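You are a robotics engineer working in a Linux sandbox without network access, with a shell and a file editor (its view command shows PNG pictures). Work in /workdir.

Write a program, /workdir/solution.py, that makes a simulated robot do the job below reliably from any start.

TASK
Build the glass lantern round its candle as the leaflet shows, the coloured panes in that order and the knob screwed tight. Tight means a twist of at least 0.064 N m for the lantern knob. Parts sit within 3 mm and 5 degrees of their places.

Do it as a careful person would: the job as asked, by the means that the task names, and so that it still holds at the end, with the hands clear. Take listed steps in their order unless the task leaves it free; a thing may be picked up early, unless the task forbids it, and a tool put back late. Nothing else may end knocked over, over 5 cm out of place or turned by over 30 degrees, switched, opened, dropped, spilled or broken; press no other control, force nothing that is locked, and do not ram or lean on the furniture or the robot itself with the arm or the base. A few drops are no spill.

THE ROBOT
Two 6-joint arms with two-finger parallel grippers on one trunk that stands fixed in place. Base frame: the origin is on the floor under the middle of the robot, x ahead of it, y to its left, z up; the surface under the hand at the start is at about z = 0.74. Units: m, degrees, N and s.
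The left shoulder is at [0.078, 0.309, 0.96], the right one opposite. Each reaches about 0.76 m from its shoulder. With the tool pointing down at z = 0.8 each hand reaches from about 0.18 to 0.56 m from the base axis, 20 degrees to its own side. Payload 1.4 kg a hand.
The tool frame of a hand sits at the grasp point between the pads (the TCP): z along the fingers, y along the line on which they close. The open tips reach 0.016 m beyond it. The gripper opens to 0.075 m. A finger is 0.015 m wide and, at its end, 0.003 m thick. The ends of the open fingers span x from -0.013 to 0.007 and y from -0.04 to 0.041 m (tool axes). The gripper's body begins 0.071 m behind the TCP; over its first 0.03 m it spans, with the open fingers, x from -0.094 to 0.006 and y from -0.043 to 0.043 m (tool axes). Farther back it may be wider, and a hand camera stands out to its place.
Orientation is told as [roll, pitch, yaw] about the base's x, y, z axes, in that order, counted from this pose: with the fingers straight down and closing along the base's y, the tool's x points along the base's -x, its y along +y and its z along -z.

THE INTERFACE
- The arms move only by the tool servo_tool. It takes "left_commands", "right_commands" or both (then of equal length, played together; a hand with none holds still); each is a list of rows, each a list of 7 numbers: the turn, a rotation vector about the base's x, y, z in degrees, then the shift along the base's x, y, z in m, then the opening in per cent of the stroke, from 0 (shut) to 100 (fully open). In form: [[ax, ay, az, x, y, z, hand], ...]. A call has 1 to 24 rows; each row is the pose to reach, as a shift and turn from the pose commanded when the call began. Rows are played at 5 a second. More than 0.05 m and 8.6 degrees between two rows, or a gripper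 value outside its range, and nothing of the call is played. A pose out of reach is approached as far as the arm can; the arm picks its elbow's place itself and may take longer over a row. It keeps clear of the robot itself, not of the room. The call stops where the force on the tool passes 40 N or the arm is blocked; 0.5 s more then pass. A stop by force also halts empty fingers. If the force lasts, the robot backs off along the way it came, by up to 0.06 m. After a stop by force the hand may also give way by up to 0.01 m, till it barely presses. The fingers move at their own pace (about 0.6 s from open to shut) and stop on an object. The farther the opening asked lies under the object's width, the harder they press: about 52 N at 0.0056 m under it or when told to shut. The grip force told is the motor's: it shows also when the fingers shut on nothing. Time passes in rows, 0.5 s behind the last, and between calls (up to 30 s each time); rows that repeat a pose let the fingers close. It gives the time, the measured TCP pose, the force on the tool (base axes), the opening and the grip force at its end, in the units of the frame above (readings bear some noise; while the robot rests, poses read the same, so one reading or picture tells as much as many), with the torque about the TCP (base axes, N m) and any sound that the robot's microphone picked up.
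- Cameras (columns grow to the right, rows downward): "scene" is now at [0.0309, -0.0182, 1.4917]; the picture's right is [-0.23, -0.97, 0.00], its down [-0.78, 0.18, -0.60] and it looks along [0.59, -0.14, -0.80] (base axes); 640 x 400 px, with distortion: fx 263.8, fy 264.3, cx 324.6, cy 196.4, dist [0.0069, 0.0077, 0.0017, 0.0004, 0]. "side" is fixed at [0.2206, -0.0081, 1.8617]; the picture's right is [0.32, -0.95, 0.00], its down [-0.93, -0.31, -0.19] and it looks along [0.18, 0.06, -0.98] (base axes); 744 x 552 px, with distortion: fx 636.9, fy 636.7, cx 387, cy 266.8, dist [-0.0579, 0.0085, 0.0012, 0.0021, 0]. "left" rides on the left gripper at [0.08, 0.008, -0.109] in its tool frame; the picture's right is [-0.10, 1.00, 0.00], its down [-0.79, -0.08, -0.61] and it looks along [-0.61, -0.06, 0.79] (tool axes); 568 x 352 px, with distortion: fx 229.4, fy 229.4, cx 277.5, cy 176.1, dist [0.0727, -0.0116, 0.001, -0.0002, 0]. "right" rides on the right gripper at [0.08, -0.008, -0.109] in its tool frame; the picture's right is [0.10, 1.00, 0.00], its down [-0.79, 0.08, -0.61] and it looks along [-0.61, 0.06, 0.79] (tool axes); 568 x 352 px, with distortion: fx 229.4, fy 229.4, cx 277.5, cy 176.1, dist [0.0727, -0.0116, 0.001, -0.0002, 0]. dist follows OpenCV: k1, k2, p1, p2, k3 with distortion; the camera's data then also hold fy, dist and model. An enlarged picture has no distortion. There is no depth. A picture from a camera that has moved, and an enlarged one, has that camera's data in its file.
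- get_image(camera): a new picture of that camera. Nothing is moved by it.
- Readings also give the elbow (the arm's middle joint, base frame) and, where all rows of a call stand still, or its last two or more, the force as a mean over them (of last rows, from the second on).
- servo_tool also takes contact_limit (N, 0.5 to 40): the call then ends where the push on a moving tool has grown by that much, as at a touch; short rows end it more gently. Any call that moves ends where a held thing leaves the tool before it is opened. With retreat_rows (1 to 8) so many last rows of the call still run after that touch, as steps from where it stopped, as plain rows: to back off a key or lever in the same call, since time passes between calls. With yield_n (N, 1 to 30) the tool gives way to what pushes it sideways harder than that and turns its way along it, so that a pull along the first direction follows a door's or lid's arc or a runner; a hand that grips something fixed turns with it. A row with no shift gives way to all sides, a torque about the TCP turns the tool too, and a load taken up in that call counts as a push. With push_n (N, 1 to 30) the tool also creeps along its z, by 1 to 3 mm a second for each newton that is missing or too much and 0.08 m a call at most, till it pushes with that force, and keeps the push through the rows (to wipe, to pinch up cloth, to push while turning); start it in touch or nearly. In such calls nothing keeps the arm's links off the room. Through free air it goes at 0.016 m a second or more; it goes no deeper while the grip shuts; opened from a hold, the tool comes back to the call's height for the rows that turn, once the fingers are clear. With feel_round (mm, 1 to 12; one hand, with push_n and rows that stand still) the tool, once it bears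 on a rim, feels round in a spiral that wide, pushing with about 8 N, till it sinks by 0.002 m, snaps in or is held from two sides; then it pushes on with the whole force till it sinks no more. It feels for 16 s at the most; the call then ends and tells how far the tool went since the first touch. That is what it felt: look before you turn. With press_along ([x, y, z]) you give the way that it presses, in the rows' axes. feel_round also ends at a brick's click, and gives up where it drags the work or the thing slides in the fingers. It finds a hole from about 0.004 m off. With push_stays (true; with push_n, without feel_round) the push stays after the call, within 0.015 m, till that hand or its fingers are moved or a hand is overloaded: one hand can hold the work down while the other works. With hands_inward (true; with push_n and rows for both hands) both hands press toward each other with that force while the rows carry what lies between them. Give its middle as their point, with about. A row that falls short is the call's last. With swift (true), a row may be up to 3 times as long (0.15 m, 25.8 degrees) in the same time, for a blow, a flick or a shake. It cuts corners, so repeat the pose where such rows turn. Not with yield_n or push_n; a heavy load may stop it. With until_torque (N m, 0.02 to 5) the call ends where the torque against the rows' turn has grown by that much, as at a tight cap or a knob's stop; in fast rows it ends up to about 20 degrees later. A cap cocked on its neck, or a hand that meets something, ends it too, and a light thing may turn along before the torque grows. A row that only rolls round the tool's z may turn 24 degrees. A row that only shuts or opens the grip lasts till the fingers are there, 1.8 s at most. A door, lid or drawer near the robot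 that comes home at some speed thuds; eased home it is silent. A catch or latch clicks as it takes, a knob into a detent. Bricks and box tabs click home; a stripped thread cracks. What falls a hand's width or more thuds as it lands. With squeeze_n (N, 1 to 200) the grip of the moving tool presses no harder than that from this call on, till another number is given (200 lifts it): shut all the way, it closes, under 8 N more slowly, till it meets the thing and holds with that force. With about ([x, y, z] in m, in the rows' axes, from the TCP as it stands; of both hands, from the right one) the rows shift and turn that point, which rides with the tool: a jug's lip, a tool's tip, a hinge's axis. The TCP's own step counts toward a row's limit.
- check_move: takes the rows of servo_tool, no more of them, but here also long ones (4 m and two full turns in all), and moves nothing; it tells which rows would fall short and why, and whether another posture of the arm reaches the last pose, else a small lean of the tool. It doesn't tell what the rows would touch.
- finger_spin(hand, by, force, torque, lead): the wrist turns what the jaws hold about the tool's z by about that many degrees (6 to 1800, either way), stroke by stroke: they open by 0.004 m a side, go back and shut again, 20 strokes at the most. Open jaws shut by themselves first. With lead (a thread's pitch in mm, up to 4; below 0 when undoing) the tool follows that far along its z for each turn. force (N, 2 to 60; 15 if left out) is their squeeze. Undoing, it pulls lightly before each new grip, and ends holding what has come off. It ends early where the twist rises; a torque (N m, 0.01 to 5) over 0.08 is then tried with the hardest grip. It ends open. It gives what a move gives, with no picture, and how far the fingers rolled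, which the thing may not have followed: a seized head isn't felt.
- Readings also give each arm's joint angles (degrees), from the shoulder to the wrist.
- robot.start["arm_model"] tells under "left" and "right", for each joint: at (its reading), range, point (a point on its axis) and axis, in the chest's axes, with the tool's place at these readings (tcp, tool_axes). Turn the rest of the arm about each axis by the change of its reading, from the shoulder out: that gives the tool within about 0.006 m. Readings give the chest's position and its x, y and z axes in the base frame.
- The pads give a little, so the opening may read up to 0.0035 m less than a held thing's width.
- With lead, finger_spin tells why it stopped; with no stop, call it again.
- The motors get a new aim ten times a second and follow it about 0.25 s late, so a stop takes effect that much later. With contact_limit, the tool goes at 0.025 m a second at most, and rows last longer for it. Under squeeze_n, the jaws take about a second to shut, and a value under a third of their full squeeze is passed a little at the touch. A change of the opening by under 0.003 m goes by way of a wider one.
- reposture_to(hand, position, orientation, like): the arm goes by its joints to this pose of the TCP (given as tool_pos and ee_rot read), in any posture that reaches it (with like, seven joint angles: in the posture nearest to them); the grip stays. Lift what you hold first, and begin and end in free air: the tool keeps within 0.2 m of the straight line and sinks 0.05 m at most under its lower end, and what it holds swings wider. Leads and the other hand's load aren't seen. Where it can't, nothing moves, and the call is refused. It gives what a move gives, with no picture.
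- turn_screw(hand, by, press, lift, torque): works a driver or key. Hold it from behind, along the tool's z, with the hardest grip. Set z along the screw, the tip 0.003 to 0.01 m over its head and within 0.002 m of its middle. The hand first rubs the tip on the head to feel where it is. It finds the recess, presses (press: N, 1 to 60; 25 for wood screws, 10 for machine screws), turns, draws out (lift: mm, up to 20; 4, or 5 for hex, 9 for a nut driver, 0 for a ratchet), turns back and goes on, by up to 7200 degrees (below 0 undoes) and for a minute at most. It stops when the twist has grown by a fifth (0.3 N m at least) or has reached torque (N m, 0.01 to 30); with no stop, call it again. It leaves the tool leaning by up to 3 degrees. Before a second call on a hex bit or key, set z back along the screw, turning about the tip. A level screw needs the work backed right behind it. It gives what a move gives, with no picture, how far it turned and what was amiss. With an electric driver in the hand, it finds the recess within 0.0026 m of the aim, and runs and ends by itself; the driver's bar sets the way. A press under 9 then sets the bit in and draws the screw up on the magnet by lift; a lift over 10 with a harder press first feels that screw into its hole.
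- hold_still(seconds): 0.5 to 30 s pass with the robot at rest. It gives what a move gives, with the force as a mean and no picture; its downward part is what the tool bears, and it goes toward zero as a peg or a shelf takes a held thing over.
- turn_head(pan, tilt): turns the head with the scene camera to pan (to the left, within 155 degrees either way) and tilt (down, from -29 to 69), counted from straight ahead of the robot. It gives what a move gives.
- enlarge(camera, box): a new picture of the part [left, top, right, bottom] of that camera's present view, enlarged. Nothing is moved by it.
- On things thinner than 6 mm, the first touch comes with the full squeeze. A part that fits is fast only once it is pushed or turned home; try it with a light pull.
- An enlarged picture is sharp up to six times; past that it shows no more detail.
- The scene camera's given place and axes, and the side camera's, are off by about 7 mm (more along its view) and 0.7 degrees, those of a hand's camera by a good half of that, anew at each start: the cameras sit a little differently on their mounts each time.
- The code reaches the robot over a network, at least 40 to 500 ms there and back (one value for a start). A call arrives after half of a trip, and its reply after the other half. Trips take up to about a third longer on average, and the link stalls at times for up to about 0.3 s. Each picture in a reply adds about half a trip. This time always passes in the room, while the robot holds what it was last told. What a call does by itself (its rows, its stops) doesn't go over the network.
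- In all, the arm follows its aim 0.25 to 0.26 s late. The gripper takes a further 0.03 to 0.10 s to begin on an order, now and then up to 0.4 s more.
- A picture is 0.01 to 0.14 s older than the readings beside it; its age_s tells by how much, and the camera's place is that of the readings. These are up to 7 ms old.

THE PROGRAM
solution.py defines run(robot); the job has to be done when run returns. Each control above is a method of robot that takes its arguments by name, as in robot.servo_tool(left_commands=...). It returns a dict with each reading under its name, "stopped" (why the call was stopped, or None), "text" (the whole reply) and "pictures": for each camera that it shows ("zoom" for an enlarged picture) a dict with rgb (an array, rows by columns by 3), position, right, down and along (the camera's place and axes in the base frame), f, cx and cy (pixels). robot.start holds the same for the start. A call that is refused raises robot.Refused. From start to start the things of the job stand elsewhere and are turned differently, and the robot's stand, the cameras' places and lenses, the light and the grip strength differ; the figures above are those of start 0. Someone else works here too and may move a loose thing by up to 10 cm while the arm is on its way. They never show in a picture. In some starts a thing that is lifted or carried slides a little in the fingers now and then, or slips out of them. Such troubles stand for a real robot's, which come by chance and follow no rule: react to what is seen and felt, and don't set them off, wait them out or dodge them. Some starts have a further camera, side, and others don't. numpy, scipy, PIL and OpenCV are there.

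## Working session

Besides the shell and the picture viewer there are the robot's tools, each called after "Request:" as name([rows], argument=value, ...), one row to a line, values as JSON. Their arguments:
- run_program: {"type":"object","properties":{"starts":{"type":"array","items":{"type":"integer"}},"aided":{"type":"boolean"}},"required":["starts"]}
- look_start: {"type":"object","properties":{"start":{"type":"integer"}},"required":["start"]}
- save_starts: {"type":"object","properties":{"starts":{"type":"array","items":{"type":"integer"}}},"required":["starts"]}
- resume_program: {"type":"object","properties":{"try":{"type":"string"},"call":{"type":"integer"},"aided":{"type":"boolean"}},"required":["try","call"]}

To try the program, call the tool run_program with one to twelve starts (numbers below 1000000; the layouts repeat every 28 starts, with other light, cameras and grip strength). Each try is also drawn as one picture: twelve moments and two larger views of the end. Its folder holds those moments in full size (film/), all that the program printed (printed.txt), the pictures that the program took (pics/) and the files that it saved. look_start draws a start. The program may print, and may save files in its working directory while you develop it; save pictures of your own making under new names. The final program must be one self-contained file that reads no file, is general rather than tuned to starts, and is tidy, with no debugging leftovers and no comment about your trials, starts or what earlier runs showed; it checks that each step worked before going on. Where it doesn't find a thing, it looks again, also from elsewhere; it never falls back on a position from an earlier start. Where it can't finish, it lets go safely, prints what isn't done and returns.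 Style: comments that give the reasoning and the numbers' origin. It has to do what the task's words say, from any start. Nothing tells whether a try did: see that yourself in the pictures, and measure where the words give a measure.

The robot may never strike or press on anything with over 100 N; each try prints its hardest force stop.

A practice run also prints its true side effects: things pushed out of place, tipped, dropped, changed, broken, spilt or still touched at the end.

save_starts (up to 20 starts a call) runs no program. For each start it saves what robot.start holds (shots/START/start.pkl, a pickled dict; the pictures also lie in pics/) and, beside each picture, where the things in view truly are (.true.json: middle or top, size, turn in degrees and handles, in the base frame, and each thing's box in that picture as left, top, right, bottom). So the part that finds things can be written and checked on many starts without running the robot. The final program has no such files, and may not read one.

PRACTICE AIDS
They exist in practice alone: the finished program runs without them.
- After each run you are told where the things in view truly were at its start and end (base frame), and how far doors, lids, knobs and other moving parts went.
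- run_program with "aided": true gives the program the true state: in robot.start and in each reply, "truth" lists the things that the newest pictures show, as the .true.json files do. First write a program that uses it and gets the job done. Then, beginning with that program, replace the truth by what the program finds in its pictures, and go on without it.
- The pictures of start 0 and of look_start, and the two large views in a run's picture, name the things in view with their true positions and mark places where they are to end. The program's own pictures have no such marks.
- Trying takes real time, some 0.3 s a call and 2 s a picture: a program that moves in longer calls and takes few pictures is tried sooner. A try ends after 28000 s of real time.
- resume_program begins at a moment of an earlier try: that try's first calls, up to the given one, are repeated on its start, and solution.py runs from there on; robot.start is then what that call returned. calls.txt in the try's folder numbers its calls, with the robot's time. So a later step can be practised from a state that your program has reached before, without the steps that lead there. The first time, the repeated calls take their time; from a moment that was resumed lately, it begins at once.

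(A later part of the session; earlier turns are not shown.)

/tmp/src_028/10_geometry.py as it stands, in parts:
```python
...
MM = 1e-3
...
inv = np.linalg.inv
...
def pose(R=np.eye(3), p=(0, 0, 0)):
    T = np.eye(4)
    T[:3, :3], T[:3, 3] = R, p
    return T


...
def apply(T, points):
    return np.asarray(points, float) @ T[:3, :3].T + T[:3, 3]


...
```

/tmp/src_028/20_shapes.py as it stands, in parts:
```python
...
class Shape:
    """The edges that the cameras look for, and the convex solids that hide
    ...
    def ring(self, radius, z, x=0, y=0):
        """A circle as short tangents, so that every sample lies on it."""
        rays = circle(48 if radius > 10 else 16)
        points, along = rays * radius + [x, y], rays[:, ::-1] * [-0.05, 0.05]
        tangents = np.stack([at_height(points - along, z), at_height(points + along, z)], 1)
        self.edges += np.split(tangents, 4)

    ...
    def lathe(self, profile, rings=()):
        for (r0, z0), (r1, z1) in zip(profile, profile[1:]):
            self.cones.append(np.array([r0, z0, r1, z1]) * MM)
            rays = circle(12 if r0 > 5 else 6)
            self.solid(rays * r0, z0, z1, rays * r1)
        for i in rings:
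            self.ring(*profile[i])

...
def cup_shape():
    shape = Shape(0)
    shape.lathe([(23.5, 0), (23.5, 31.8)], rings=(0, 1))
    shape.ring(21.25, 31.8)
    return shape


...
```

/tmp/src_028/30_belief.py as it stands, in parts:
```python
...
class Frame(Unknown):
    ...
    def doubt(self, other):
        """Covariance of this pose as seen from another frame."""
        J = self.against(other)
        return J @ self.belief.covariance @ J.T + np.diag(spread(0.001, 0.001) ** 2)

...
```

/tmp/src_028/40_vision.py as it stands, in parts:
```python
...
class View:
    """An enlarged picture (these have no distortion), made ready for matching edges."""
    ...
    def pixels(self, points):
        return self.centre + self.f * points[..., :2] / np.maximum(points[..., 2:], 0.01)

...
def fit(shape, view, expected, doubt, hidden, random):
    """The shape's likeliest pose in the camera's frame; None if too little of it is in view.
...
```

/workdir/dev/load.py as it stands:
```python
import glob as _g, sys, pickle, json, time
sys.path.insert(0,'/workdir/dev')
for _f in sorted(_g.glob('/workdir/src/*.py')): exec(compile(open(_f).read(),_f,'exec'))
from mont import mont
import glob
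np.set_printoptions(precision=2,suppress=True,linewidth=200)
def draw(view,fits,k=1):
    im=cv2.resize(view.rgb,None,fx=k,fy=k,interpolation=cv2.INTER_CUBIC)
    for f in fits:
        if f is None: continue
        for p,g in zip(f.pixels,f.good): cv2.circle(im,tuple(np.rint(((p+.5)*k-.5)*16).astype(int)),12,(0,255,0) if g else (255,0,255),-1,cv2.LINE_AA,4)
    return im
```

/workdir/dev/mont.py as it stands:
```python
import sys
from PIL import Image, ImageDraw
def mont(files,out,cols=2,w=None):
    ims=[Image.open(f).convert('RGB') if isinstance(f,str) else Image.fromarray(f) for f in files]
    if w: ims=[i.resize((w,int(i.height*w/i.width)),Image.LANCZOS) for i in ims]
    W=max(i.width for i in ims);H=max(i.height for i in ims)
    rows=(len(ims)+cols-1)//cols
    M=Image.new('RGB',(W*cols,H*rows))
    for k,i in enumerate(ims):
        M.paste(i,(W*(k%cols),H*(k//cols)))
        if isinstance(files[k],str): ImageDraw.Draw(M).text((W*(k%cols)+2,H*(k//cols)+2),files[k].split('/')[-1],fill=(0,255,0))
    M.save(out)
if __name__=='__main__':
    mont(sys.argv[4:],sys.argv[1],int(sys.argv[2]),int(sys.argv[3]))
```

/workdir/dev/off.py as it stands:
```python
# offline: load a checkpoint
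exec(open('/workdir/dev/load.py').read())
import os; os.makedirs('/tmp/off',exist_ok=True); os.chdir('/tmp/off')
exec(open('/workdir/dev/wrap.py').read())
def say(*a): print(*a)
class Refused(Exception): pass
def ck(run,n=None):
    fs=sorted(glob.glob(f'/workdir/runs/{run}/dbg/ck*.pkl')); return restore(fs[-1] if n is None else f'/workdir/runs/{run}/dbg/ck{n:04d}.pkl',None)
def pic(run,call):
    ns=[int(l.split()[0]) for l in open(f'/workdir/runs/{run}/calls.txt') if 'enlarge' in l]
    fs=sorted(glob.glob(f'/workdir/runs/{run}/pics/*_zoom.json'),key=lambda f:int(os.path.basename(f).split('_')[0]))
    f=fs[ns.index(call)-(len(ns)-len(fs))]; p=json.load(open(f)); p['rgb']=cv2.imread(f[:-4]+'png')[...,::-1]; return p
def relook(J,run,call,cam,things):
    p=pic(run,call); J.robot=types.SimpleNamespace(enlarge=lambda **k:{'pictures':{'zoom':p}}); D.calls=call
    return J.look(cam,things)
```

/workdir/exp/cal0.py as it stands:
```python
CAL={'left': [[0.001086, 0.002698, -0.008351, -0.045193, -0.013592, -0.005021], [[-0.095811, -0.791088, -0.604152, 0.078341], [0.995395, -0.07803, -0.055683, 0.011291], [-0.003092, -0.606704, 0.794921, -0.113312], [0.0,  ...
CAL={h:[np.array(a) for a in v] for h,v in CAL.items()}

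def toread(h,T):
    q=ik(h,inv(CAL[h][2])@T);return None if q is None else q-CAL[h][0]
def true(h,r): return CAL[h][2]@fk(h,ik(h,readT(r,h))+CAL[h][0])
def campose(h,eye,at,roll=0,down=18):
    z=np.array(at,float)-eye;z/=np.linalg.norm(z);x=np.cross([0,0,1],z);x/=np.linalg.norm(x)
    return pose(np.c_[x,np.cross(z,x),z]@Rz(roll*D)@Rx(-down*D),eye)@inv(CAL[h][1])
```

View /workdir/view/m.jpg

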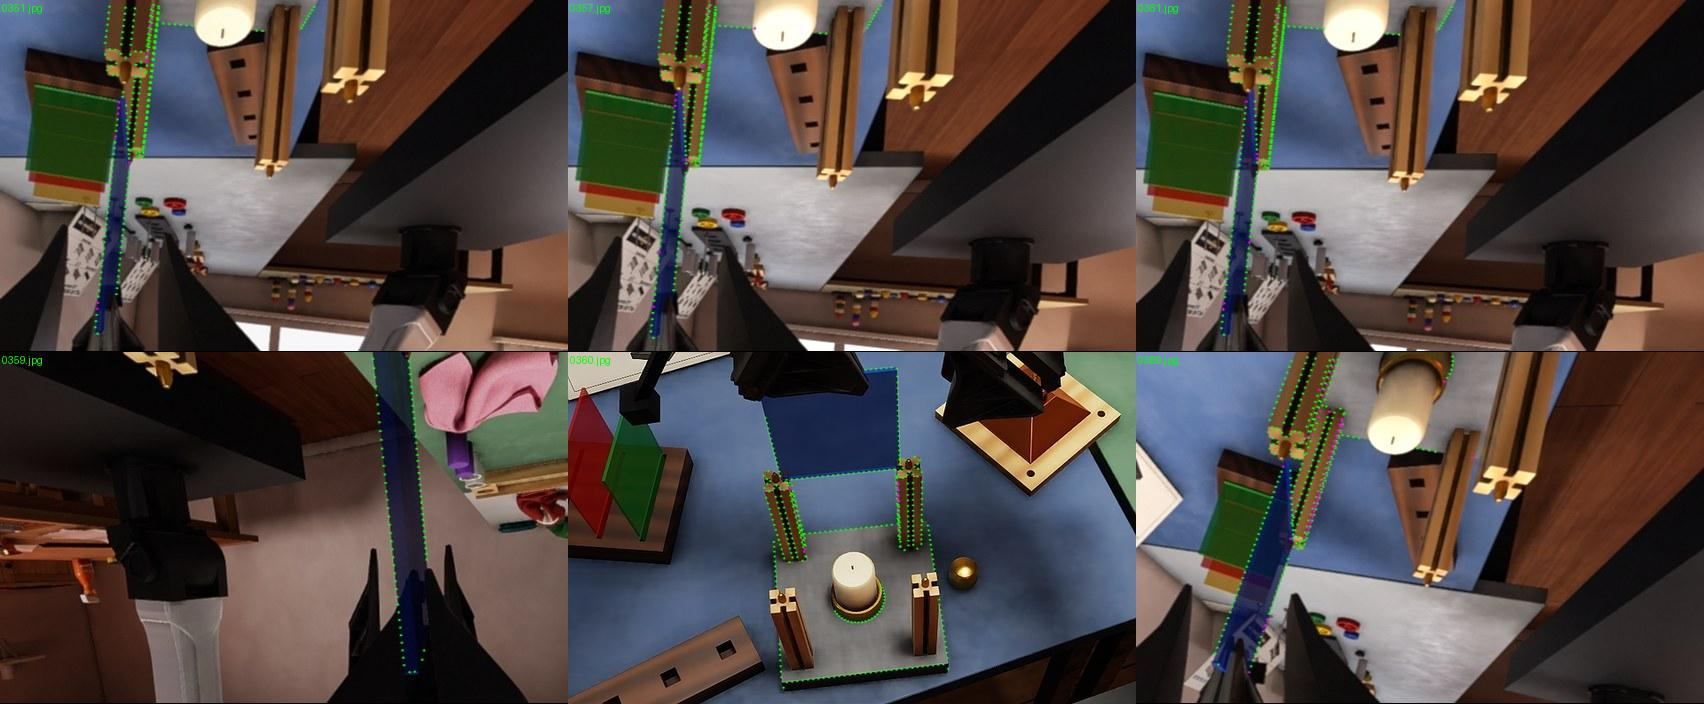

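```bash
cd /workdir; cat > /tmp/k.py <<'E'
exec(open('/workdir/dev/off.py').read())
for c in (351,357,361,368,373):
    p=pic('028_start39',c); print(c,p['position'],p['along'])
import glob
for f in sorted(glob.glob('/workdir/runs/*/log.pkl'))[:6]:
    L=pickle.load(open(f,'rb'))
    def walk(x):
        if isinstance(x,dict):
            if 'text' in x: yield x
            else:
                for v in x.values(): yield from walk(v)
        elif isinstance(x,(list,tuple)):
            for v in x: yield from walk(v)
    seen=set()
    for r in walk(L):
        k=tuple(r)
        if k not in seen: seen.add(k); print(f,k)
E
python3 /tmp/k.py | cut -c1-520 | head -14
```

```text
351 [0.3327, -0.3184, 1.0081] [0.2819, 0.9585, -0.0422]
357 [0.3322, -0.318, 1.0076] [0.2805, 0.9589, -0.0432]
361 [0.3321, -0.3179, 1.0073] [0.2801, 0.959, -0.0434]
368 [0.332, -0.3178, 1.0066] [0.2793, 0.9593, -0.0432]
373 [0.332, -0.3177, 1.0065] [0.2791, 0.9593, -0.0432]
/workdir/runs/005_start0/log.pkl ('stopped', 'text', 'time', 'left_tool_pos', 'left_ee_rot', 'left_ft_force', 'left_ft_torque', 'left_width', 'left_grip_force', 'left_joint angles', 'left_elbow', 'right_tool_pos', 'right_ee_rot', 'right_ft_force', 'right_ft_torque', 'right_width', 'right_grip_force', 'right_joint angles', 'right_elbow', "right joints allow a turn about the tool's z of", 'chest position', 'chest axes', 'head pan, tilt', 'truth', 'kind', 'n', 'cmd', 'pictures', 'h')
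/workdir/runs/005_start0/log.pkl ('stopped', 'text', 'time', 'left_tool_pos', 'left_ee_rot', 'left_ft_force', 'left_ft_torque', 'left_width', 'left_grip_force', 'left_joint angles', 'left_elbow', 'right_tool_pos', 'right_ee_rot', 'right_ft_force', 'right_ft_torque', 'right_width', 'right_grip_force', 'right_joint angles', 'right_elbow', "right joints allow a turn about the tool's z of", 'chest position', 'chest axes', 'head pan, tilt', 'truth', 'kind', 'n', 'cmd', 'pictures', 'cam')
/workdir/runs/005_start0/log.pkl ('stopped', 'text', 'time', 'left_tool_pos', 'left_ee_rot', 'left_ft_force', 'left_ft_torque', 'left_width', 'left_grip_force', 'left_joint angles', 'left_elbow', 'right_tool_pos', 'right_ee_rot', 'right_ft_force', 'right_ft_torque', 'right_width', 'right_grip_force', 'right_joint angles', 'right_elbow', "left joints allow a turn about the tool's z of", 'chest position', 'chest axes', 'head pan, tilt', 'truth', 'kind', 'n', 'cmd', 'pictures', 'h')
/workdir/runs/005_start0/log.pkl ('stopped', 'text', 'time', 'left_tool_pos', 'left_ee_rot', 'left_ft_force', 'left_mean force', 'left_ft_torque', 'left_width', 'left_grip_force', 'left_joint angles', 'left_elbow', 'right_tool_pos', 'right_ee_rot', 'right_ft_force', 'right_mean force', 'right_ft_torque', 'right_width', 'right_grip_force', 'right_joint angles', 'right_elbow', "left joints allow a turn about the tool's z of", 'chest position', 'chest axes', 'head pan, tilt', 'truth', 'kind', 'n', 'cmd', 'pictures', '
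/workdir/runs/005_start0/log.pkl ('stopped', 'text', 'time', 'left_tool_pos', 'left_ee_rot', 'left_ft_force', 'left_mean force', 'left_ft_torque', 'left_width', 'left_grip_force', 'left_joint angles', 'left_elbow', 'right_tool_pos', 'right_ee_rot', 'right_ft_force', 'right_mean force', 'right_ft_torque', 'right_width', 'right_grip_force', 'right_joint angles', 'right_elbow', "left joints allow a turn about the tool's z of", 'chest position', 'chest axes', 'head pan, tilt', 'truth', 'kind', 'n', 'cmd', 'pictures', '
/workdir/runs/006_start0/log.pkl ('stopped', 'text', 'time', 'left_tool_pos', 'left_ee_rot', 'left_ft_force', 'left_ft_torque', 'left_width', 'left_grip_force', 'left_joint angles', 'left_elbow', 'right_tool_pos', 'right_ee_rot', 'right_ft_force', 'right_ft_torque', 'right_width', 'right_grip_force', 'right_joint angles', 'right_elbow', "left joints allow a turn about the tool's z of", 'chest position', 'chest axes', 'head pan, tilt', 'truth', 'kind', 'n', 'cmd', 'pictures', 'h')
/workdir/runs/006_start0/log.pkl ('stopped', 'text', 'time', 'left_tool_pos', 'left_ee_rot', 'left_ft_force', 'left_ft_torque', 'left_width', 'left_grip_force', 'left_joint angles', 'left_elbow', 'right_tool_pos', 'right_ee_rot', 'right_ft_force', 'right_ft_torque', 'right_width', 'right_grip_force', 'right_joint angles', 'right_elbow', "right joints allow a turn about the tool's z of", 'chest position', 'chest axes', 'head pan, tilt', 'truth', 'kind', 'n', 'cmd', 'pictures', 'h')
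/workdir/runs/006_start0/log.pkl ('stopped', 'text', 'time', 'left_tool_pos', 'left_ee_rot', 'left_ft_force', 'left_ft_torque', 'left_width', 'left_grip_force', 'left_joint angles', 'left_elbow', 'right_tool_pos', 'right_ee_rot', 'right_ft_force', 'right_ft_torque', 'right_width', 'right_grip_force', 'right_joint angles', 'right_elbow', "right joints allow a turn about the tool's z of", 'chest position', 'chest axes', 'head pan, tilt', 'truth', 'kind', 'n', 'cmd', 'pictures', 'cam')
/workdir/runs/006_start0/log.pkl ('stopped', 'text', 'time', 'left_tool_pos', 'left_ee_rot', 'left_ft_force', 'left_ft_torque', 'left_width', 'left_grip_force', 'left_joint angles', 'left_elbow', 'right_tool_pos', 'right_ee_rot', 'right_ft_force', 'right_ft_torque', 'right_width', 'right_grip_force', 'right_joint angles', 'right_elbow', "left joints allow a turn about the tool's z of", 'chest position', 'chest axes', 'head pan, tilt', 'truth', 'kind', 'n', 'cmd', 'pictures', 'cam', 'tag')
```

```bash
cd /workdir; grep -E "CHECKP|> take" runs/028_start23/log.txt | head -12;  awk '/CHECKPOINT enter right cup/{c++} c==1' runs/028_start23/log.txt | grep -vE "  at |pursue" | sed -E 's/ dq.*//; s/ trim.*//; s/ mis.* sd/ sd/' | cut -c1-170 | head -48
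```

```text
37 t77 CHECKPOINT fit_part cup
39 t77 CHECKPOINT make_room
39 t77 > take right knob ease 1.00 tilt 15 pad [ 0.  0. 16.] q [ 36.  34.  25. -73.  -0.  -2.]
59 t134 > take right base ease 0.56 tilt 35 pad [-50.   0.  24.] q [ 37.  57. -17. -66.  25.  41.]
125 t257 > take right cup ease 0.51 tilt 25 pad [-0.  0. 24.] q [ 21.  66. -36. -54.   1.   1.]
132 t276 CHECKPOINT enter right cup
347 t685 CHECKPOINT recover
370 t731 CHECKPOINT fit_part cup
371 t731 CHECKPOINT make_room
371 t731 > take left base ease 1.00 tilt 15 pad [-50.   0.  24.] q [-56.  49.  -6. -53.  -9. -40.]
396 t802 > take right cup ease 0.52 tilt 25 pad [-0.  0. 24.] q [ 21.  66. -37. -54.   1.   1.]
410 t848 CHECKPOINT enter right cup
132 t276 CHECKPOINT enter right cup
133 t276   look scene cup:0.88/69[-0.1 -1.0 0.0 | -1.4 0.6 -1.6]
134 t276   look right cup:0.78/116[0.0 0.2 -0.0 | 1.1 0.5 0.9] JUMP-cup:0.99/115[0.0 0.9 0.0 | 1.6 0.7 0.7]
135 t281   move r [355 -84 827] err [ 0.5 -2.1 -2. ]
136 t281   look scene base:1.00/212[0.0 -0.0 -0.0 | 0.0 -0.1 -0.1] cup:0.92/25[-0.3 0.7 -0.1 | -1.9 -1.2 -0.4]
137 t281   look right base:1.00/228[0.0 -0.1 -0.1 | 0.9 -0.3 0.5] cup:0.73/112[-0.2 -0.4 -0.0 | 0.6 -0.1 -1.6] JUMP-cup:0.85/110[0.2 -0.9 -0.0 | 2.6 0.9 -2.5]
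137 t281   off [-0.6 0.7 -0.8 | -0.9 -2.1 45.8] sd [0.23 0.22 3.63 0.34 0.16 0.21]
138 t288   land .234.6 [0.7 0.9 -3.0 | -3.4 0.5 -2.7]
139 t294   land .234.6 [0.2 0.1 -1.5 | -0.8 -0.1 -0.1]
140 t294   look right base:0.99/250[-0.0 0.0 -0.0 | -0.0 -0.4 -0.2] cup:0.25/110[0.1 -0.0 -0.0 | 0.1 0.1 -0.0] JUMP-cup:0.84/115[0.8 -1.6 -0.0 | 0.7 0.3 -6.5]
141 t294   look scene base:0.99/196[0.0 0.0 0.0 | 0.0 0.0 -0.1] cup:0.22/23[-0.0 0.0 -0.0 | -0.1 -0.0 0.1] JUMP-cup:0.96/23[-0.4 0.6 -0.0 | -2.3 -1.0 2.6]
141 t294   off [0.6 -0.9 -1.5 | -2.3 -0.5 25.2] sd [1.14 2.7  3.89 0.87 0.63 2.22]
142 t301   land .234.6 [0.4 0.1 -1.4 | -2.3 -0.4 -0.5]
143 t301   look right base:1.00/248[0.0 -0.0 0.0 | 0.1 0.1 0.0] cup:0.74/113[0.7 -1.5 -0.0 | 0.2 0.1 -0.1] JUMP-cup:0.87/115[0.6 -0.5 -0.0 | 2.2 1.1 -2.5]
144 t301   look scene base:0.99/199[0.0 0.0 0.0 | 0.0 0.0 -0.0] cup:0.31/26[-0.0 0.1 -0.0 | -0.2 -0.1 0.1] JUMP-cup:0.88/26[-0.4 -0.0 -0.0 | -2.0 -1.1 2.4]
144 t301   off [0.6 -0.4 -1.4 | -2.3 -0.5 28.3] sd [0.86 1.92 4.14 0.91 0.57 2.04]
145 t301   look right base:1.00/250[0.0 -0.0 0.0 | 0.0 0.0 0.0] cup:0.77/113[0.5 -1.1 0.0 | 0.1 0.2 0.0] JUMP-cup:0.89/115[0.3 -0.0 -0.0 | 2.0 1.0 -2.4]
146 t301   look scene base:0.99/199[0.0 -0.0 0.0 | 0.0 0.0 -0.0] cup:0.38/26[-0.0 0.1 -0.0 | -0.2 -0.1 0.1] JUMP-cup:0.96/26[-0.6 0.5 -0.0 | -2.0 -1.1 2.1]
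146 t301   off [0.3 0.1 -1.5 | -2.3 -0.5 27.9] sd [0.86 1.87 4.38 0.88 0.58 2.03]
148 t318   move l [287  47 868] err [0.5 0.7 2.6]
149 t318   look right base:0.14/250[0.0 -0.0 0.0 | 0.0 0.0 0.0] JUMP-base:1.00/250[-0.0 0.0 -0.0 | 0.7 0.5 0.1] cup:0.80/115[0.9 -1.6 0.0 | 0.0 0.3 0.5]
150 t318   look scene base:0.78/195[-0.0 0.0 0.1 | -0.1 -0.2 -0.0] JUMP-base:0.99/196[0.0 0.0 0.0 | -0.8 -0.5 -0.0] cup:0.72/32[-0.1 0.0 0.0 | -0.0 -0.0 -0.0] JUMP-cup:0.
151 t318   look left base:0.98/264[-0.2 0.0 -0.1 | 0.0 0.0 1.8] cup:0.80/83[-0.5 0.4 -0.0 | -1.0 0.3 1.4]
151 t318   off [-0.4 -0.1 -1.5 | -3.2 -0.5 27.5] sd [0.38 0.24 4.49 0.12 0.15 0.15]
152 t326   land .234.6 [-0.4 -0.1 -1.3 | -0.7 0.1 -0.3]
153 t326   look right base:1.00/268[-0.0 0.0 0.0 | -0.1 -0.1 -0.2] cup:0.75/118[0.5 0.1 0.0 | 0.0 0.1 -0.1] JUMP-cup:0.89/115[1.2 -0.5 -0.0 | 3.0 1.1 -1.7]
154 t326   look scene base:0.99/192[0.0 0.0 0.0 | -0.0 -0.0 -0.0] cup:0.46/26[0.0 0.1 0.0 | -0.3 -0.1 0.1] JUMP-cup:0.96/26[-0.5 0.4 -0.0 | -2.4 -1.1 3.0]
155 t326   look left base:0.57/269[-0.0 -0.0 0.0 | 0.1 -0.2 0.0] JUMP-base:0.99/268[-0.0 0.0 -0.0 | 0.8 -0.5 0.2] cup:0.74/81[-0.2 0.0 -0.0 | 0.3 -0.2 -0.4]
155 t326   off [0.1 -0.2 -1.4 | -0.0 1.1 20.8] sd [0.45 0.31 4.71 0.13 0.18 0.2 ]
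156 t335   land .234.6 [-0.5 0.1 -0.6 | -1.0 -0.3 -0.3]
157 t335   look right base:1.00/270[0.0 0.0 0.0 | -0.5 0.6 0.1] cup:0.58/115[-0.1 0.1 0.0 | -0.1 0.1 0.1] JUMP-cup:0.90/115[0.9 -0.4 -0.0 | 2.1 1.4 -2.7]
158 t335   look scene base:0.82/192[-0.0 0.0 -0.1 | -0.2 0.5 -0.0] JUMP-base:0.97/193[0.0 -0.0 0.1 | -0.7 0.9 -0.0] cup:0.64/25[-0.1 0.2 -0.0 | -0.6 -0.3 0.3]
159 t335   look left base:0.28/266[-0.0 0.0 -0.1 | 0.1 -0.1 -0.0] JUMP-base:0.82/254[0.0 0.0 -0.1 | 0.5 -2.9 0.1] cup:0.34/86[-0.0 0.0 -0.0 | -0.0 -0.0 -0.0] JUMP-cup:0.8
159 t335   off [0.7 0.3 -0.8 | -1.2 0.3 19.5] sd [0.46 0.3  4.91 0.16 0.61 0.26]
160 t343   land .234.6 [0.5 0.2 -0.1 | 0.0 -0.0 -0.8]
161 t343   look right base:0.58/269[0.1 -0.0 -0.1 | 0.0 0.6 0.2] JUMP-base:1.00/266[-0.0 -0.0 -0.1 | 0.1 2.1 0.0] cup:0.71/118[-0.0 -0.0 -0.0 | -0.1 -0.1 -0.2] JUMP-cup:0
162 t343   look scene base:0.98/192[-0.0 -0.0 0.1 | -0.5 0.8 -0.0] cup:0.73/26[-0.2 0.3 -0.0 | -0.9 -0.5 0.5]
163 t343   look left base:0.17/266[-0.0 -0.0 0.0 | 0.1 -0.0 -0.0] cup:0.35/86[-0.1 -0.1 0.0 | 0.2 0.0 -0.1] JUMP-cup:0.79/78[-1.1 0.1 -0.0 | -1.1 -1.2 2.8]
163 t343   off [-1.1 0.4 0.0 | -0.4 -2.2 20.4] sd [0.52 0.34 5.11 0.17 0.6  0.3 ]
164 t351   land .234.6 [-0.1 -0.2 -1.8 | 0.5 0.2 0.1]
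165 t351   look right base:1.00/256[0.0 0.0 0.0 | -0.1 0.0 -0.1] cup:0.65/113[1.0 -0.2 0.0 | 0.0 0.7 -0.2] JUMP-cup:0.91/99[1.2 -0.5 -0.0 | 2.3 1.8 -3.4]
166 t351   look scene base:0.99/185[-0.0 0.0 0.0 | -0.1 0.0 -0.0] cup:None
167 t351   look left base:0.16/255[0.0 -0.0 0.0 | 0.0 -0.0 -0.0] cup:0.67/84[-0.1 0.4 0.0 | -1.6 -0.6 1.0]
167 t351   off [1.0 -0.2 -1.8 | 1.2 1.2 17.7] sd [0.26 0.19 5.21 0.14 0.15 0.09]
168 t360   land .234.6 [0.4 0.2 -1.0 | 0.1 -0.1 0.7]
169 t360   look right base:1.00/259[-0.0 -0.0 -0.0 | 0.3 -0.2 0.0] cup:0.77/116[0.1 -0.0 -0.0 | 0.0 0.1 -0.0] JUMP-cup:0.89/115[0.1 -0.6 -0.0 | 2.0 0.7 -1.0]
170 t360   look scene base:0.99/193[0.0 0.0 0.0 | -0.0 0.0 -0.0] cup:0.31/26[0.0 0.1 0.0 | -0.2 -0.1 0.1]
171 t360   look left base:0.15/265[0.0 -0.0 0.0 | 0.0 -0.0 -0.0] cup:0.26/86[0.0 0.1 -0.0 | -0.8 -0.2 0.5] JUMP-cup:0.80/79[-1.4 0.7 -0.0 | -1.8 -1.9 4.2]
```

```bash
cd /workdir; d=runs/028_start23/dbg; python3 dev/mont.py view/m.jpg 3 568 $d/0134.jpg $d/0140.jpg $d/0143.jpg $d/0144.jpg $d/0151.jpg $d/0171.jpg; awk '$1>=371 && $1<=430' runs/028_start23/log.txt | grep -E "take|pursue|let_go|peck|JUMP" | cut -c1-120 | sed -n '1,3p;10,22p'
```

```text
371 t731   look scene base:1.00/168[0.0 0.0 0.0 | 0.0 -0.0 -0.0] pane_holder:0.90/61[-0.0 0.0 -0.0 | -0.0 0.0 -0.0] post
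371 t731 > take left base ease 1.00 tilt 15 pad [-50.   0.  24.] q [-56.  49.  -6. -53.  -9. -40.]
376 t761   look left base:0.28/256[-0.1 -0.1 -0.8 | 1.1 -0.5 0.8] JUMP-base:0.87/273[-0.3 -0.7 -1.0 | -4.3 -5.5 7.1]
396 t802   look scene base:0.52/157[0.0 0.0 0.1 | 0.2 2.1 -0.0] JUMP-base:0.99/147[0.0 0.0 0.5 | 5.3 2.4 -0.0]
396 t802 > take right cup ease 0.52 tilt 25 pad [-0.  0. 24.] q [ 21.  66. -37. -54.   1.   1.]
409 t845   pursue r [593 -92 801] err [ -5.8  -2.2 -23. ] [-0.9  2.3 -0. ] F [0.3, 1.1, -0.8] [0.03, -0.03, 0.0]
410 t848   pursue r [600 -90 827] err [0.8 0.5 3.5] [-0.  -0.1  0. ] F [1.2, 0.6, -0.5] [-0.01, -0.02, 0.02]
412 t848   look right cup:0.60/120[0.0 -0.4 -0.0 | -0.3 0.4 2.2] JUMP-cup:0.96/115[0.1 0.9 -0.0 | 2.2 1.5 1.2]
418 t860   look scene base:0.98/184[-0.0 0.0 0.0 | -0.0 -0.0 -0.0] cup:0.67/24[-0.0 0.0 -0.0 | -0.1 -0.1 0.1] JUMP-cup:1
419 t860   look right base:1.00/247[-0.0 0.0 -0.0 | 0.0 0.0 0.0] cup:0.64/110[0.2 2.5 0.0 | 0.3 -0.2 -2.0] JUMP-cup:0.87
420 t860   look scene base:0.98/185[-0.0 0.0 0.0 | -0.0 0.0 -0.0] cup:0.25/24[-0.0 0.0 0.0 | -0.1 -0.0 0.0] JUMP-cup:1.0
423 t874   look right base:0.28/247[0.0 -0.0 0.0 | 0.0 0.0 0.0] JUMP-base:1.00/249[-0.0 0.0 -0.1 | 0.8 0.4 0.1] cup:0.80
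424 t874   look scene base:0.75/179[-0.0 -0.0 0.1 | -0.1 -0.2 -0.0] JUMP-base:0.99/182[-0.0 0.0 0.1 | -0.8 -0.5 -0.0] cu
427 t882   look right base:1.00/256[0.0 -0.0 0.0 | -0.1 0.2 -0.0] cup:0.74/110[0.1 -0.0 0.0 | 0.0 0.1 0.0] JUMP-cup:0.87
428 t882   look scene base:0.99/179[-0.0 0.0 0.0 | -0.0 -0.0 -0.0] cup:0.43/23[-0.0 0.1 -0.0 | -0.3 -0.1 0.1] JUMP-cup:0
429 t882   look left base:0.43/215[0.0 -0.0 -0.0 | 0.1 -0.1 0.0] JUMP-base:0.98/214[-0.1 0.0 0.0 | 0.6 -1.0 0.1] cup:0.8
```

View /workdir/view/m.jpg

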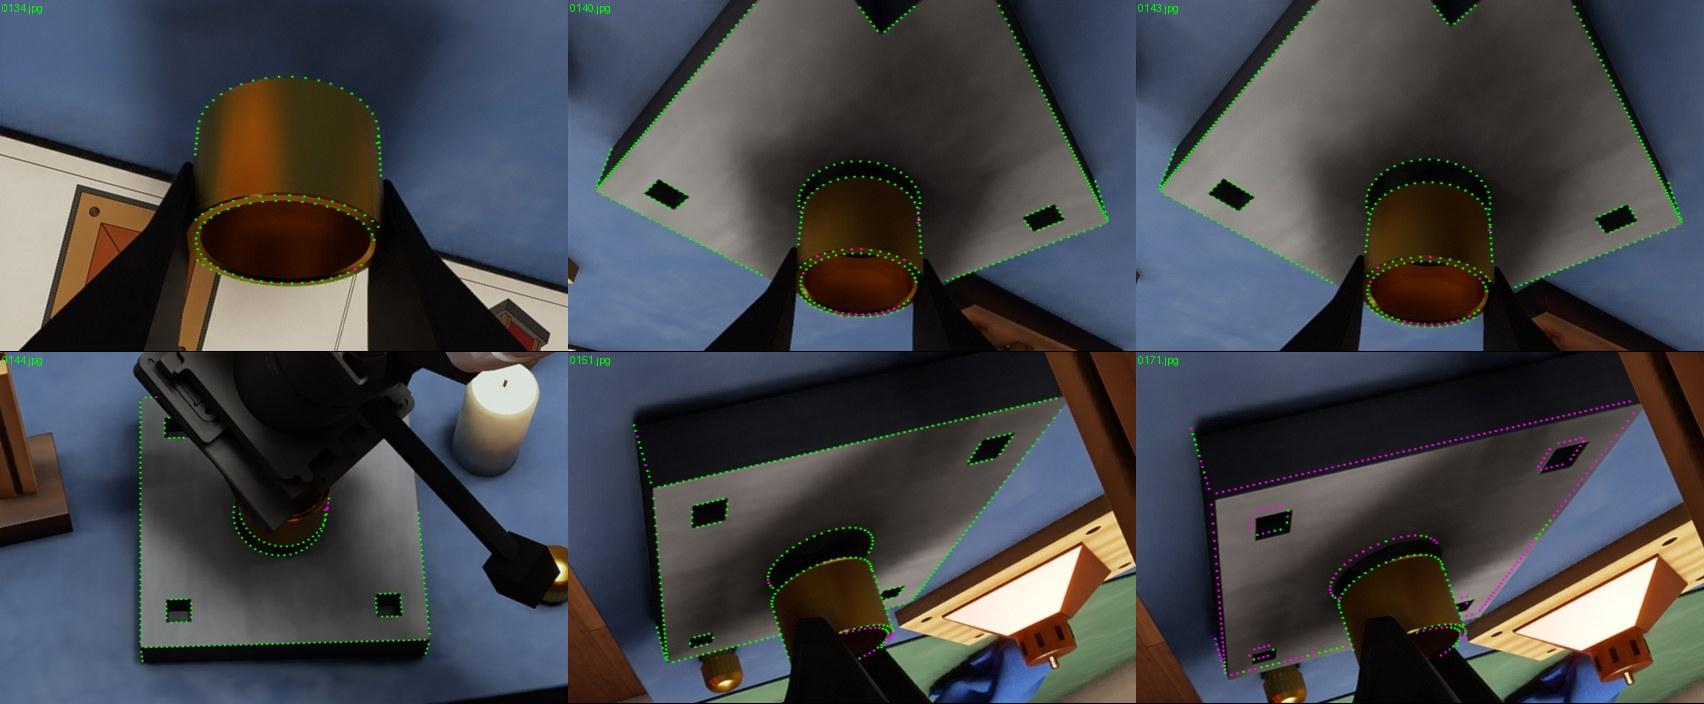

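```bash
cd /workdir; cat > /tmp/k.py <<'E'
exec(open('/workdir/dev/off.py').read())
ims=[]
for r,c,b in (('028_start23',134,(160,50,410,300)),('028_start23',143,(200,170,380,350)),('028_start23',151,(180,170,360,350))):
    im=pic(r,c)['rgb'][b[1]:b[3],b[0]:b[2]].astype(float); im=(255*(im/255)**.55).astype(np.uint8)
    ims.append(cv2.resize(im,(600,600),interpolation=cv2.INTER_CUBIC))
cv2.imwrite('/workdir/view/m.jpg',np.hstack(ims)[...,::-1])
E
python3 /tmp/k.py; cat dev/dims.py | head -40; for f in runs/028*/log.txt; do awk '/CHECKPOINT enter .* cup/{c=1} /fit_part candle/{c=0} c' $f | grep -o -E "(JUMP-)?cup:[0-9.]+" | head -24 | sed 's/cup://;s/JUMP-/J/;s/0\././' | tr '\n' ' '; echo; done
```

```text
exec(open('/workdir/dev/lib.py').read());exec(open('/workdir/exp/cal0.py').read())
def true(h,r): return CAL[h][2]@fk(h,ik(h,readT(r,h))+CAL[h][0])
L=pickle.load(open('runs/010_start0/log.pkl','rb'))
Z=[e for e in L if e['kind']=='zoom']
def ring(s,r,z,x=0,y=0):
    n=32;a=(np.arange(n)+.5)*2*np.pi/n
    c=np.c_[x+r*np.cos(a),y+r*np.sin(a),np.full(n,z)];t=np.c_[-np.sin(a),np.cos(a),0*a]*.05
    s.edges+=np.split(np.stack([c-t,c+t],1)*MM,4)
Shape.ring=ring
def roof(t=12,hole=3.7,pitch=110,pw=92,ph=14,tw=32,th=40,cr=15,ch=62,sr=2.5,sh=73):
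    s=Shape();s.prism(rect(140),0,t)
    for x,y in rect(pitch): s.ring(hole,t,x,y)
    s.prism(rect(pw),ph,th,rect(tw),top=False);s.lathe([(cr,th),(cr,ch)],[1]);s.lathe([(sr,ch),(sr,sh-2)]);return s
def knob(nr=11,nh=7,r=14,h=20,r2=10.5,h2=25):
    s=Shape();s.lathe([(nr,0),(nr,nh)],[0]);s.lathe([(r,nh),(r,h),(r2,h2)],[0,1,2]);return s
def cup(r=23.5,h=32,ri=22,r2=20,h2=30):
    s=Shape();s.lathe([(r,0),(r,h)],[0,1]);s.ring(ri,h);return s
def candle(r=19,h=66,r2=17,h2=69,h0=0):
    s=Shape();s.lathe([(r,h0),(r,h),(r2,h2)],[0,2]);return s
def post(tw=12,th=14,top=140,g=4.2,c=2):
    s=Shape();s.prism(rect(tw),c,th,top=False);s.prism(rect(20),th,top)
    for k in range(4):
        for y in (-g/2,g/2): p=Rz(k*np.pi/2)@[10,y,0];s.line(p+[0,0,th],p+[0,0,top])
    return s
if __name__=='__main__':
  ims=[]
  for fn,T,idx,free in ((roof,pose(Rz(-71*D),[.505,-.306,.74]),[0,1,2,5,6,10],'t hole pitch pw ph tw cr ch sr'),(knob,pose(p=[.449,-.185,.74]),[3,4,8,12,13],'nr nh h r2 h2'),(cup,pose(p=[.352,-.295,.74]),[7],'h ri'),(candle,pose(p=[.4,-.121,.74]),[4,9,13],'h r2 h2')):
    V=[View(Z[i]['pictures']['zoom']) for i in idx];Ts=[inv(true('right',Z[i])@CAL['right'][1])@T for i in idx]
    C=np.diag([.3*D,.3*D,1*D,.0015,.0015,.001])**2
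    par,F=bundle(fn,free,V,Ts,C)
    print([ (logm(inv(t)@f['T'])[3:]*1e3).round(1).tolist() for t,f in zip(Ts,F)])
    ims+=[draw(v,[f],1) for v,f in zip(V,F)]
  ims=[ims[i] for i in (1,4,9,11)]
  e=[e for e in L if e['left_grip_force']>30][0];G=inv(true('left',e))@pose(Rz(-99*D),[.351,.064,.749])
  idx=[17,18,19,20,22,24,15];V=[View(Z[i]['pictures']['zoom']) for i in idx];Ts=[inv(true(Z[i]['cam'],Z[i])@CAL[Z[i]['cam']][1])@true('left',Z[i])@G for i in idx]
  par,F=bundle(post,'tw th top g',V,Ts,np.diag([1*D,1*D,1*D,.003,.003,.001])**2)
  print([ (logm(inv(t)@f['T'])[3:]*1e3).round(1).tolist() for t,f in zip(Ts,F)])
  ims+=[draw(V[i],[F[i]],1) for i in (0,1,2,4,6)]
  mont(ims,'view/a.png',3)
.87 J.95 .89 .89 .92 .94 .90 J.98 .36 J.86 .92 J.99 .35 J.86 .91 .89 .93 .89 .94 .91 .81 .95 
.90 J.98 .92 .97 .92 .94 .89 .94 .92 .91 .89 .85 .91 .86 .96 
.98 .98 .92 .90 J.97 .98 .98 1.00 .98 .94 .97 1.00 .94 .98 
.84 J1.00 .96 .94 .95 .98 .95 .98 .98 .88 .96 
.88 .78 J.99 .92 .73 J.85 .25 J.84 .22 J.96 .74 J.87 .31 J.88 .77 J.89 .38 J.96 .80 .72 J.97 .80 .75 J.89 
.93 1.00 .99 .92 .92 .97 .89 .94 .94 .96 .89 .96 .98 .96 .93 
.85 J1.00 .92 .95 .92 .91 .88 J1.00 .90 .85 .93 .83 J.95 .86 .90 .84 .87 .84 .87 .80 .96 .82 .97 
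.96 .83 J.98 .98 .88 .85 J.96 .83 .97 .54 J.98 .77 J.95 .81 J.98 .88 J.97 .88 .97 .88 .98 .95 .95 .86 
```

View /workdir/view/m.jpg

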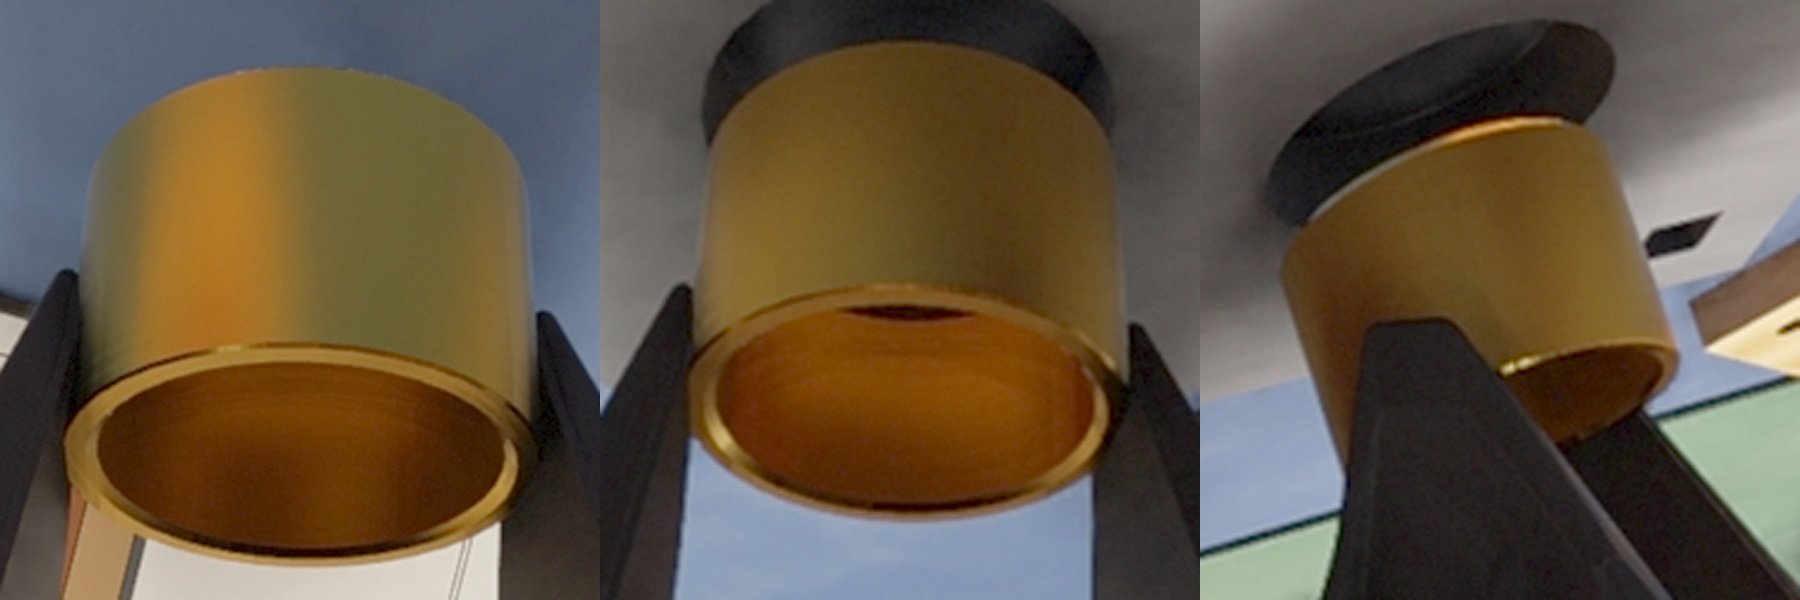

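```bash
cd /workdir; cat > dev/cupfit.py <<'E'
exec(open('/workdir/dev/off.py').read())
data=[]
for f in sorted(glob.glob('/workdir/runs/02[48]*/log.txt')):
    run=f.split('/')[3]; L=open(f).read().split('\n')
    i=[k for k,l in enumerate(L) if 'CHECKPOINT enter' in l and 'cup' in l]
    if not i: continue
    i=i[0]; n=int(L[i].split()[0]); h=L[i].split()[-2]
    try: J=ck(run,n)
    except Exception as e: print(run,e); continue
    cs=[int(l.split()[0]) for l in L[i:i+14] if 'look '+h in l][:2]
    T=inv(J.cameras[h].pose)@J.cup.pose
    for c in cs: data.append((run,View(pic(run,c)),T,J.cup.doubt(J.cameras[h])))
def mk(rf=22,zf=1.5,zt=31.2,rt=22.7,ri=20.3,zi=31,rings=(0,1,2),extra=None):
    s=Shape(0); s.lathe([(rf,0),(23.5,zf),(23.5,zt)],rings=rings); s.ring(ri,max(zi,zt))
    if extra: s.ring(*extra)
    return s
def ev(s,tag):
    q=[];d=[]
    for run,v,T,C in data:
        r=fit(s,v,T,C*4,None,np.random.default_rng(0)); q.append(r.quality); e=(r.pose[:3,3]-T[:3,3])/MM; d.append(e)
    d=np.array(d); print(tag,'q %.3f min %.2f'%(np.mean(q),min(q)),'mean',d.mean(0),'sd',d.std(0),'pair',(d[::2]-d[1::2]).std(0),flush=True)
if __name__=='__main__':
  print(len(data)); ev(cup_shape(),'old')
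  for k in (dict(),dict(rings=(1,2)),dict(ri=20.0),dict(ri=20.6),dict(ri=21.2,zi=32),dict(zf=1),dict(zf=2),dict(zt=30.7,zi=30.7),dict(zt=31.6),dict(extra=(22.7,32)),dict(extra=(21.3,32))): ev(mk(**k),k)
E
OMP_NUM_THREADS=1 python3 dev/cupfit.py
```

```text
36
old q 0.909 min 0.75 mean [-0.06 -0.02  0.57] sd [0.95 0.45 0.98] pair [0.31 0.62 1.15]
{} q 0.811 min 0.63 mean [-0.08 -0.33 -1.06] sd [0.93 0.58 0.99] pair [0.22 0.73 0.93]
{'rings': (1, 2)} q 0.825 min 0.69 mean [-0.11 -0.32 -0.92] sd [0.96 0.56 1.02] pair [0.19 0.71 1.16]
{'ri': 20.0} q 0.836 min 0.75 mean [-0.09 -0.14 -1.35] sd [0.93 0.51 0.67] pair [0.11 0.63 0.54]
{'ri': 20.6} q 0.792 min 0.69 mean [-0.09 -0.32 -0.94] sd [0.93 0.54 0.99] pair [0.21 0.57 1.22]
{'ri': 21.2, 'zi': 32} q 0.838 min 0.75 mean [-0.1  -0.38 -0.84] sd [0.93 0.59 0.82] pair [0.11 0.72 0.99]
{'zf': 1} q 0.826 min 0.75 mean [-0.11 -0.14 -0.7 ] sd [0.96 0.6  1.  ] pair [0.12 0.74 1.01]
{'zf': 2} q 0.799 min 0.66 mean [-0.08 -0.45 -1.35] sd [0.96 0.52 0.79] pair [0.16 0.67 0.79]
{'zt': 30.7, 'zi': 30.7} q 0.796 min 0.70 mean [-0.04 -0.08 -1.86] sd [0.99 0.62 1.14] pair [0.24 0.7  1.1 ]
{'zt': 31.6} q 0.826 min 0.73 mean [-0.09 -0.43 -0.5 ] sd [0.96 0.57 0.96] pair [0.19 0.67 1.04]
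{'extra': (22.7, 32)} q 0.781 min 0.68 mean [-0.08 -0.04 -1.6 ] sd [0.98 0.52 0.83] pair [0.19 0.59 0.84]
{'extra': (21.3, 32)} q 0.829 min 0.71 mean [-0.11 -0.41 -0.71] sd [0.93 0.47 0.67] pair [0.11 0.63 0.58]
```

```bash
cd /workdir; cat > /tmp/k.py <<'E'
__name__='x'
exec(open('/workdir/dev/cupfit.py').read())
rows=[]
for run,v,T,C in data[::4][:8]:
    T=fit(cup_shape(),v,T,C*4,None,np.random.default_rng(0)).pose
    eye=inv(T)[:3,3]; a=np.arctan2(eye[1],eye[0])+np.linspace(-np.pi,np.pi,720)
    o=[]
    for z,r0,r1,marks in ((31.8,18,26,(21.25,23.5)),(0,21,26,(23.5,))):
        r=np.arange(r0,r1,1/16)[:,None]
        P=np.stack([r*np.cos(a),r*np.sin(a),z+0*r*a],-1)*MM
        im=cv2.remap(v.rgb,v.pixels(apply(T,P)).astype(np.float32),None,cv2.INTER_CUBIC); im=(255*(im/255)**.6).astype(np.uint8)
        for m in marks: im[int((m-r0)*16),::8]=(0,255,0)
        o.append(im)
    rows.append(np.vstack(o+[np.full((4,720,3),255,np.uint8)])); print(run,eye/MM)
cv2.imwrite('/workdir/view/m.png',np.hstack([np.vstack(rows[:4]),np.vstack(rows[4:])])[...,::-1])
E
OMP_NUM_THREADS=1 python3 /tmp/k.py
```

```text
024_start0 [-81.02  -7.5  137.7 ]
024_start14 [-69.13  82.9  120.61]
024_start26 [-50.25 -64.31 142.69]
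024_start36 [-84.62 -32.32 143.53]
024_start39 [-84.62  -7.44 144.66]
028_start10 [-92.05 107.28  37.57]
028_start14 [-49.84 104.9  112.87]
028_start23 [-124.74  -46.5   100.27]
```

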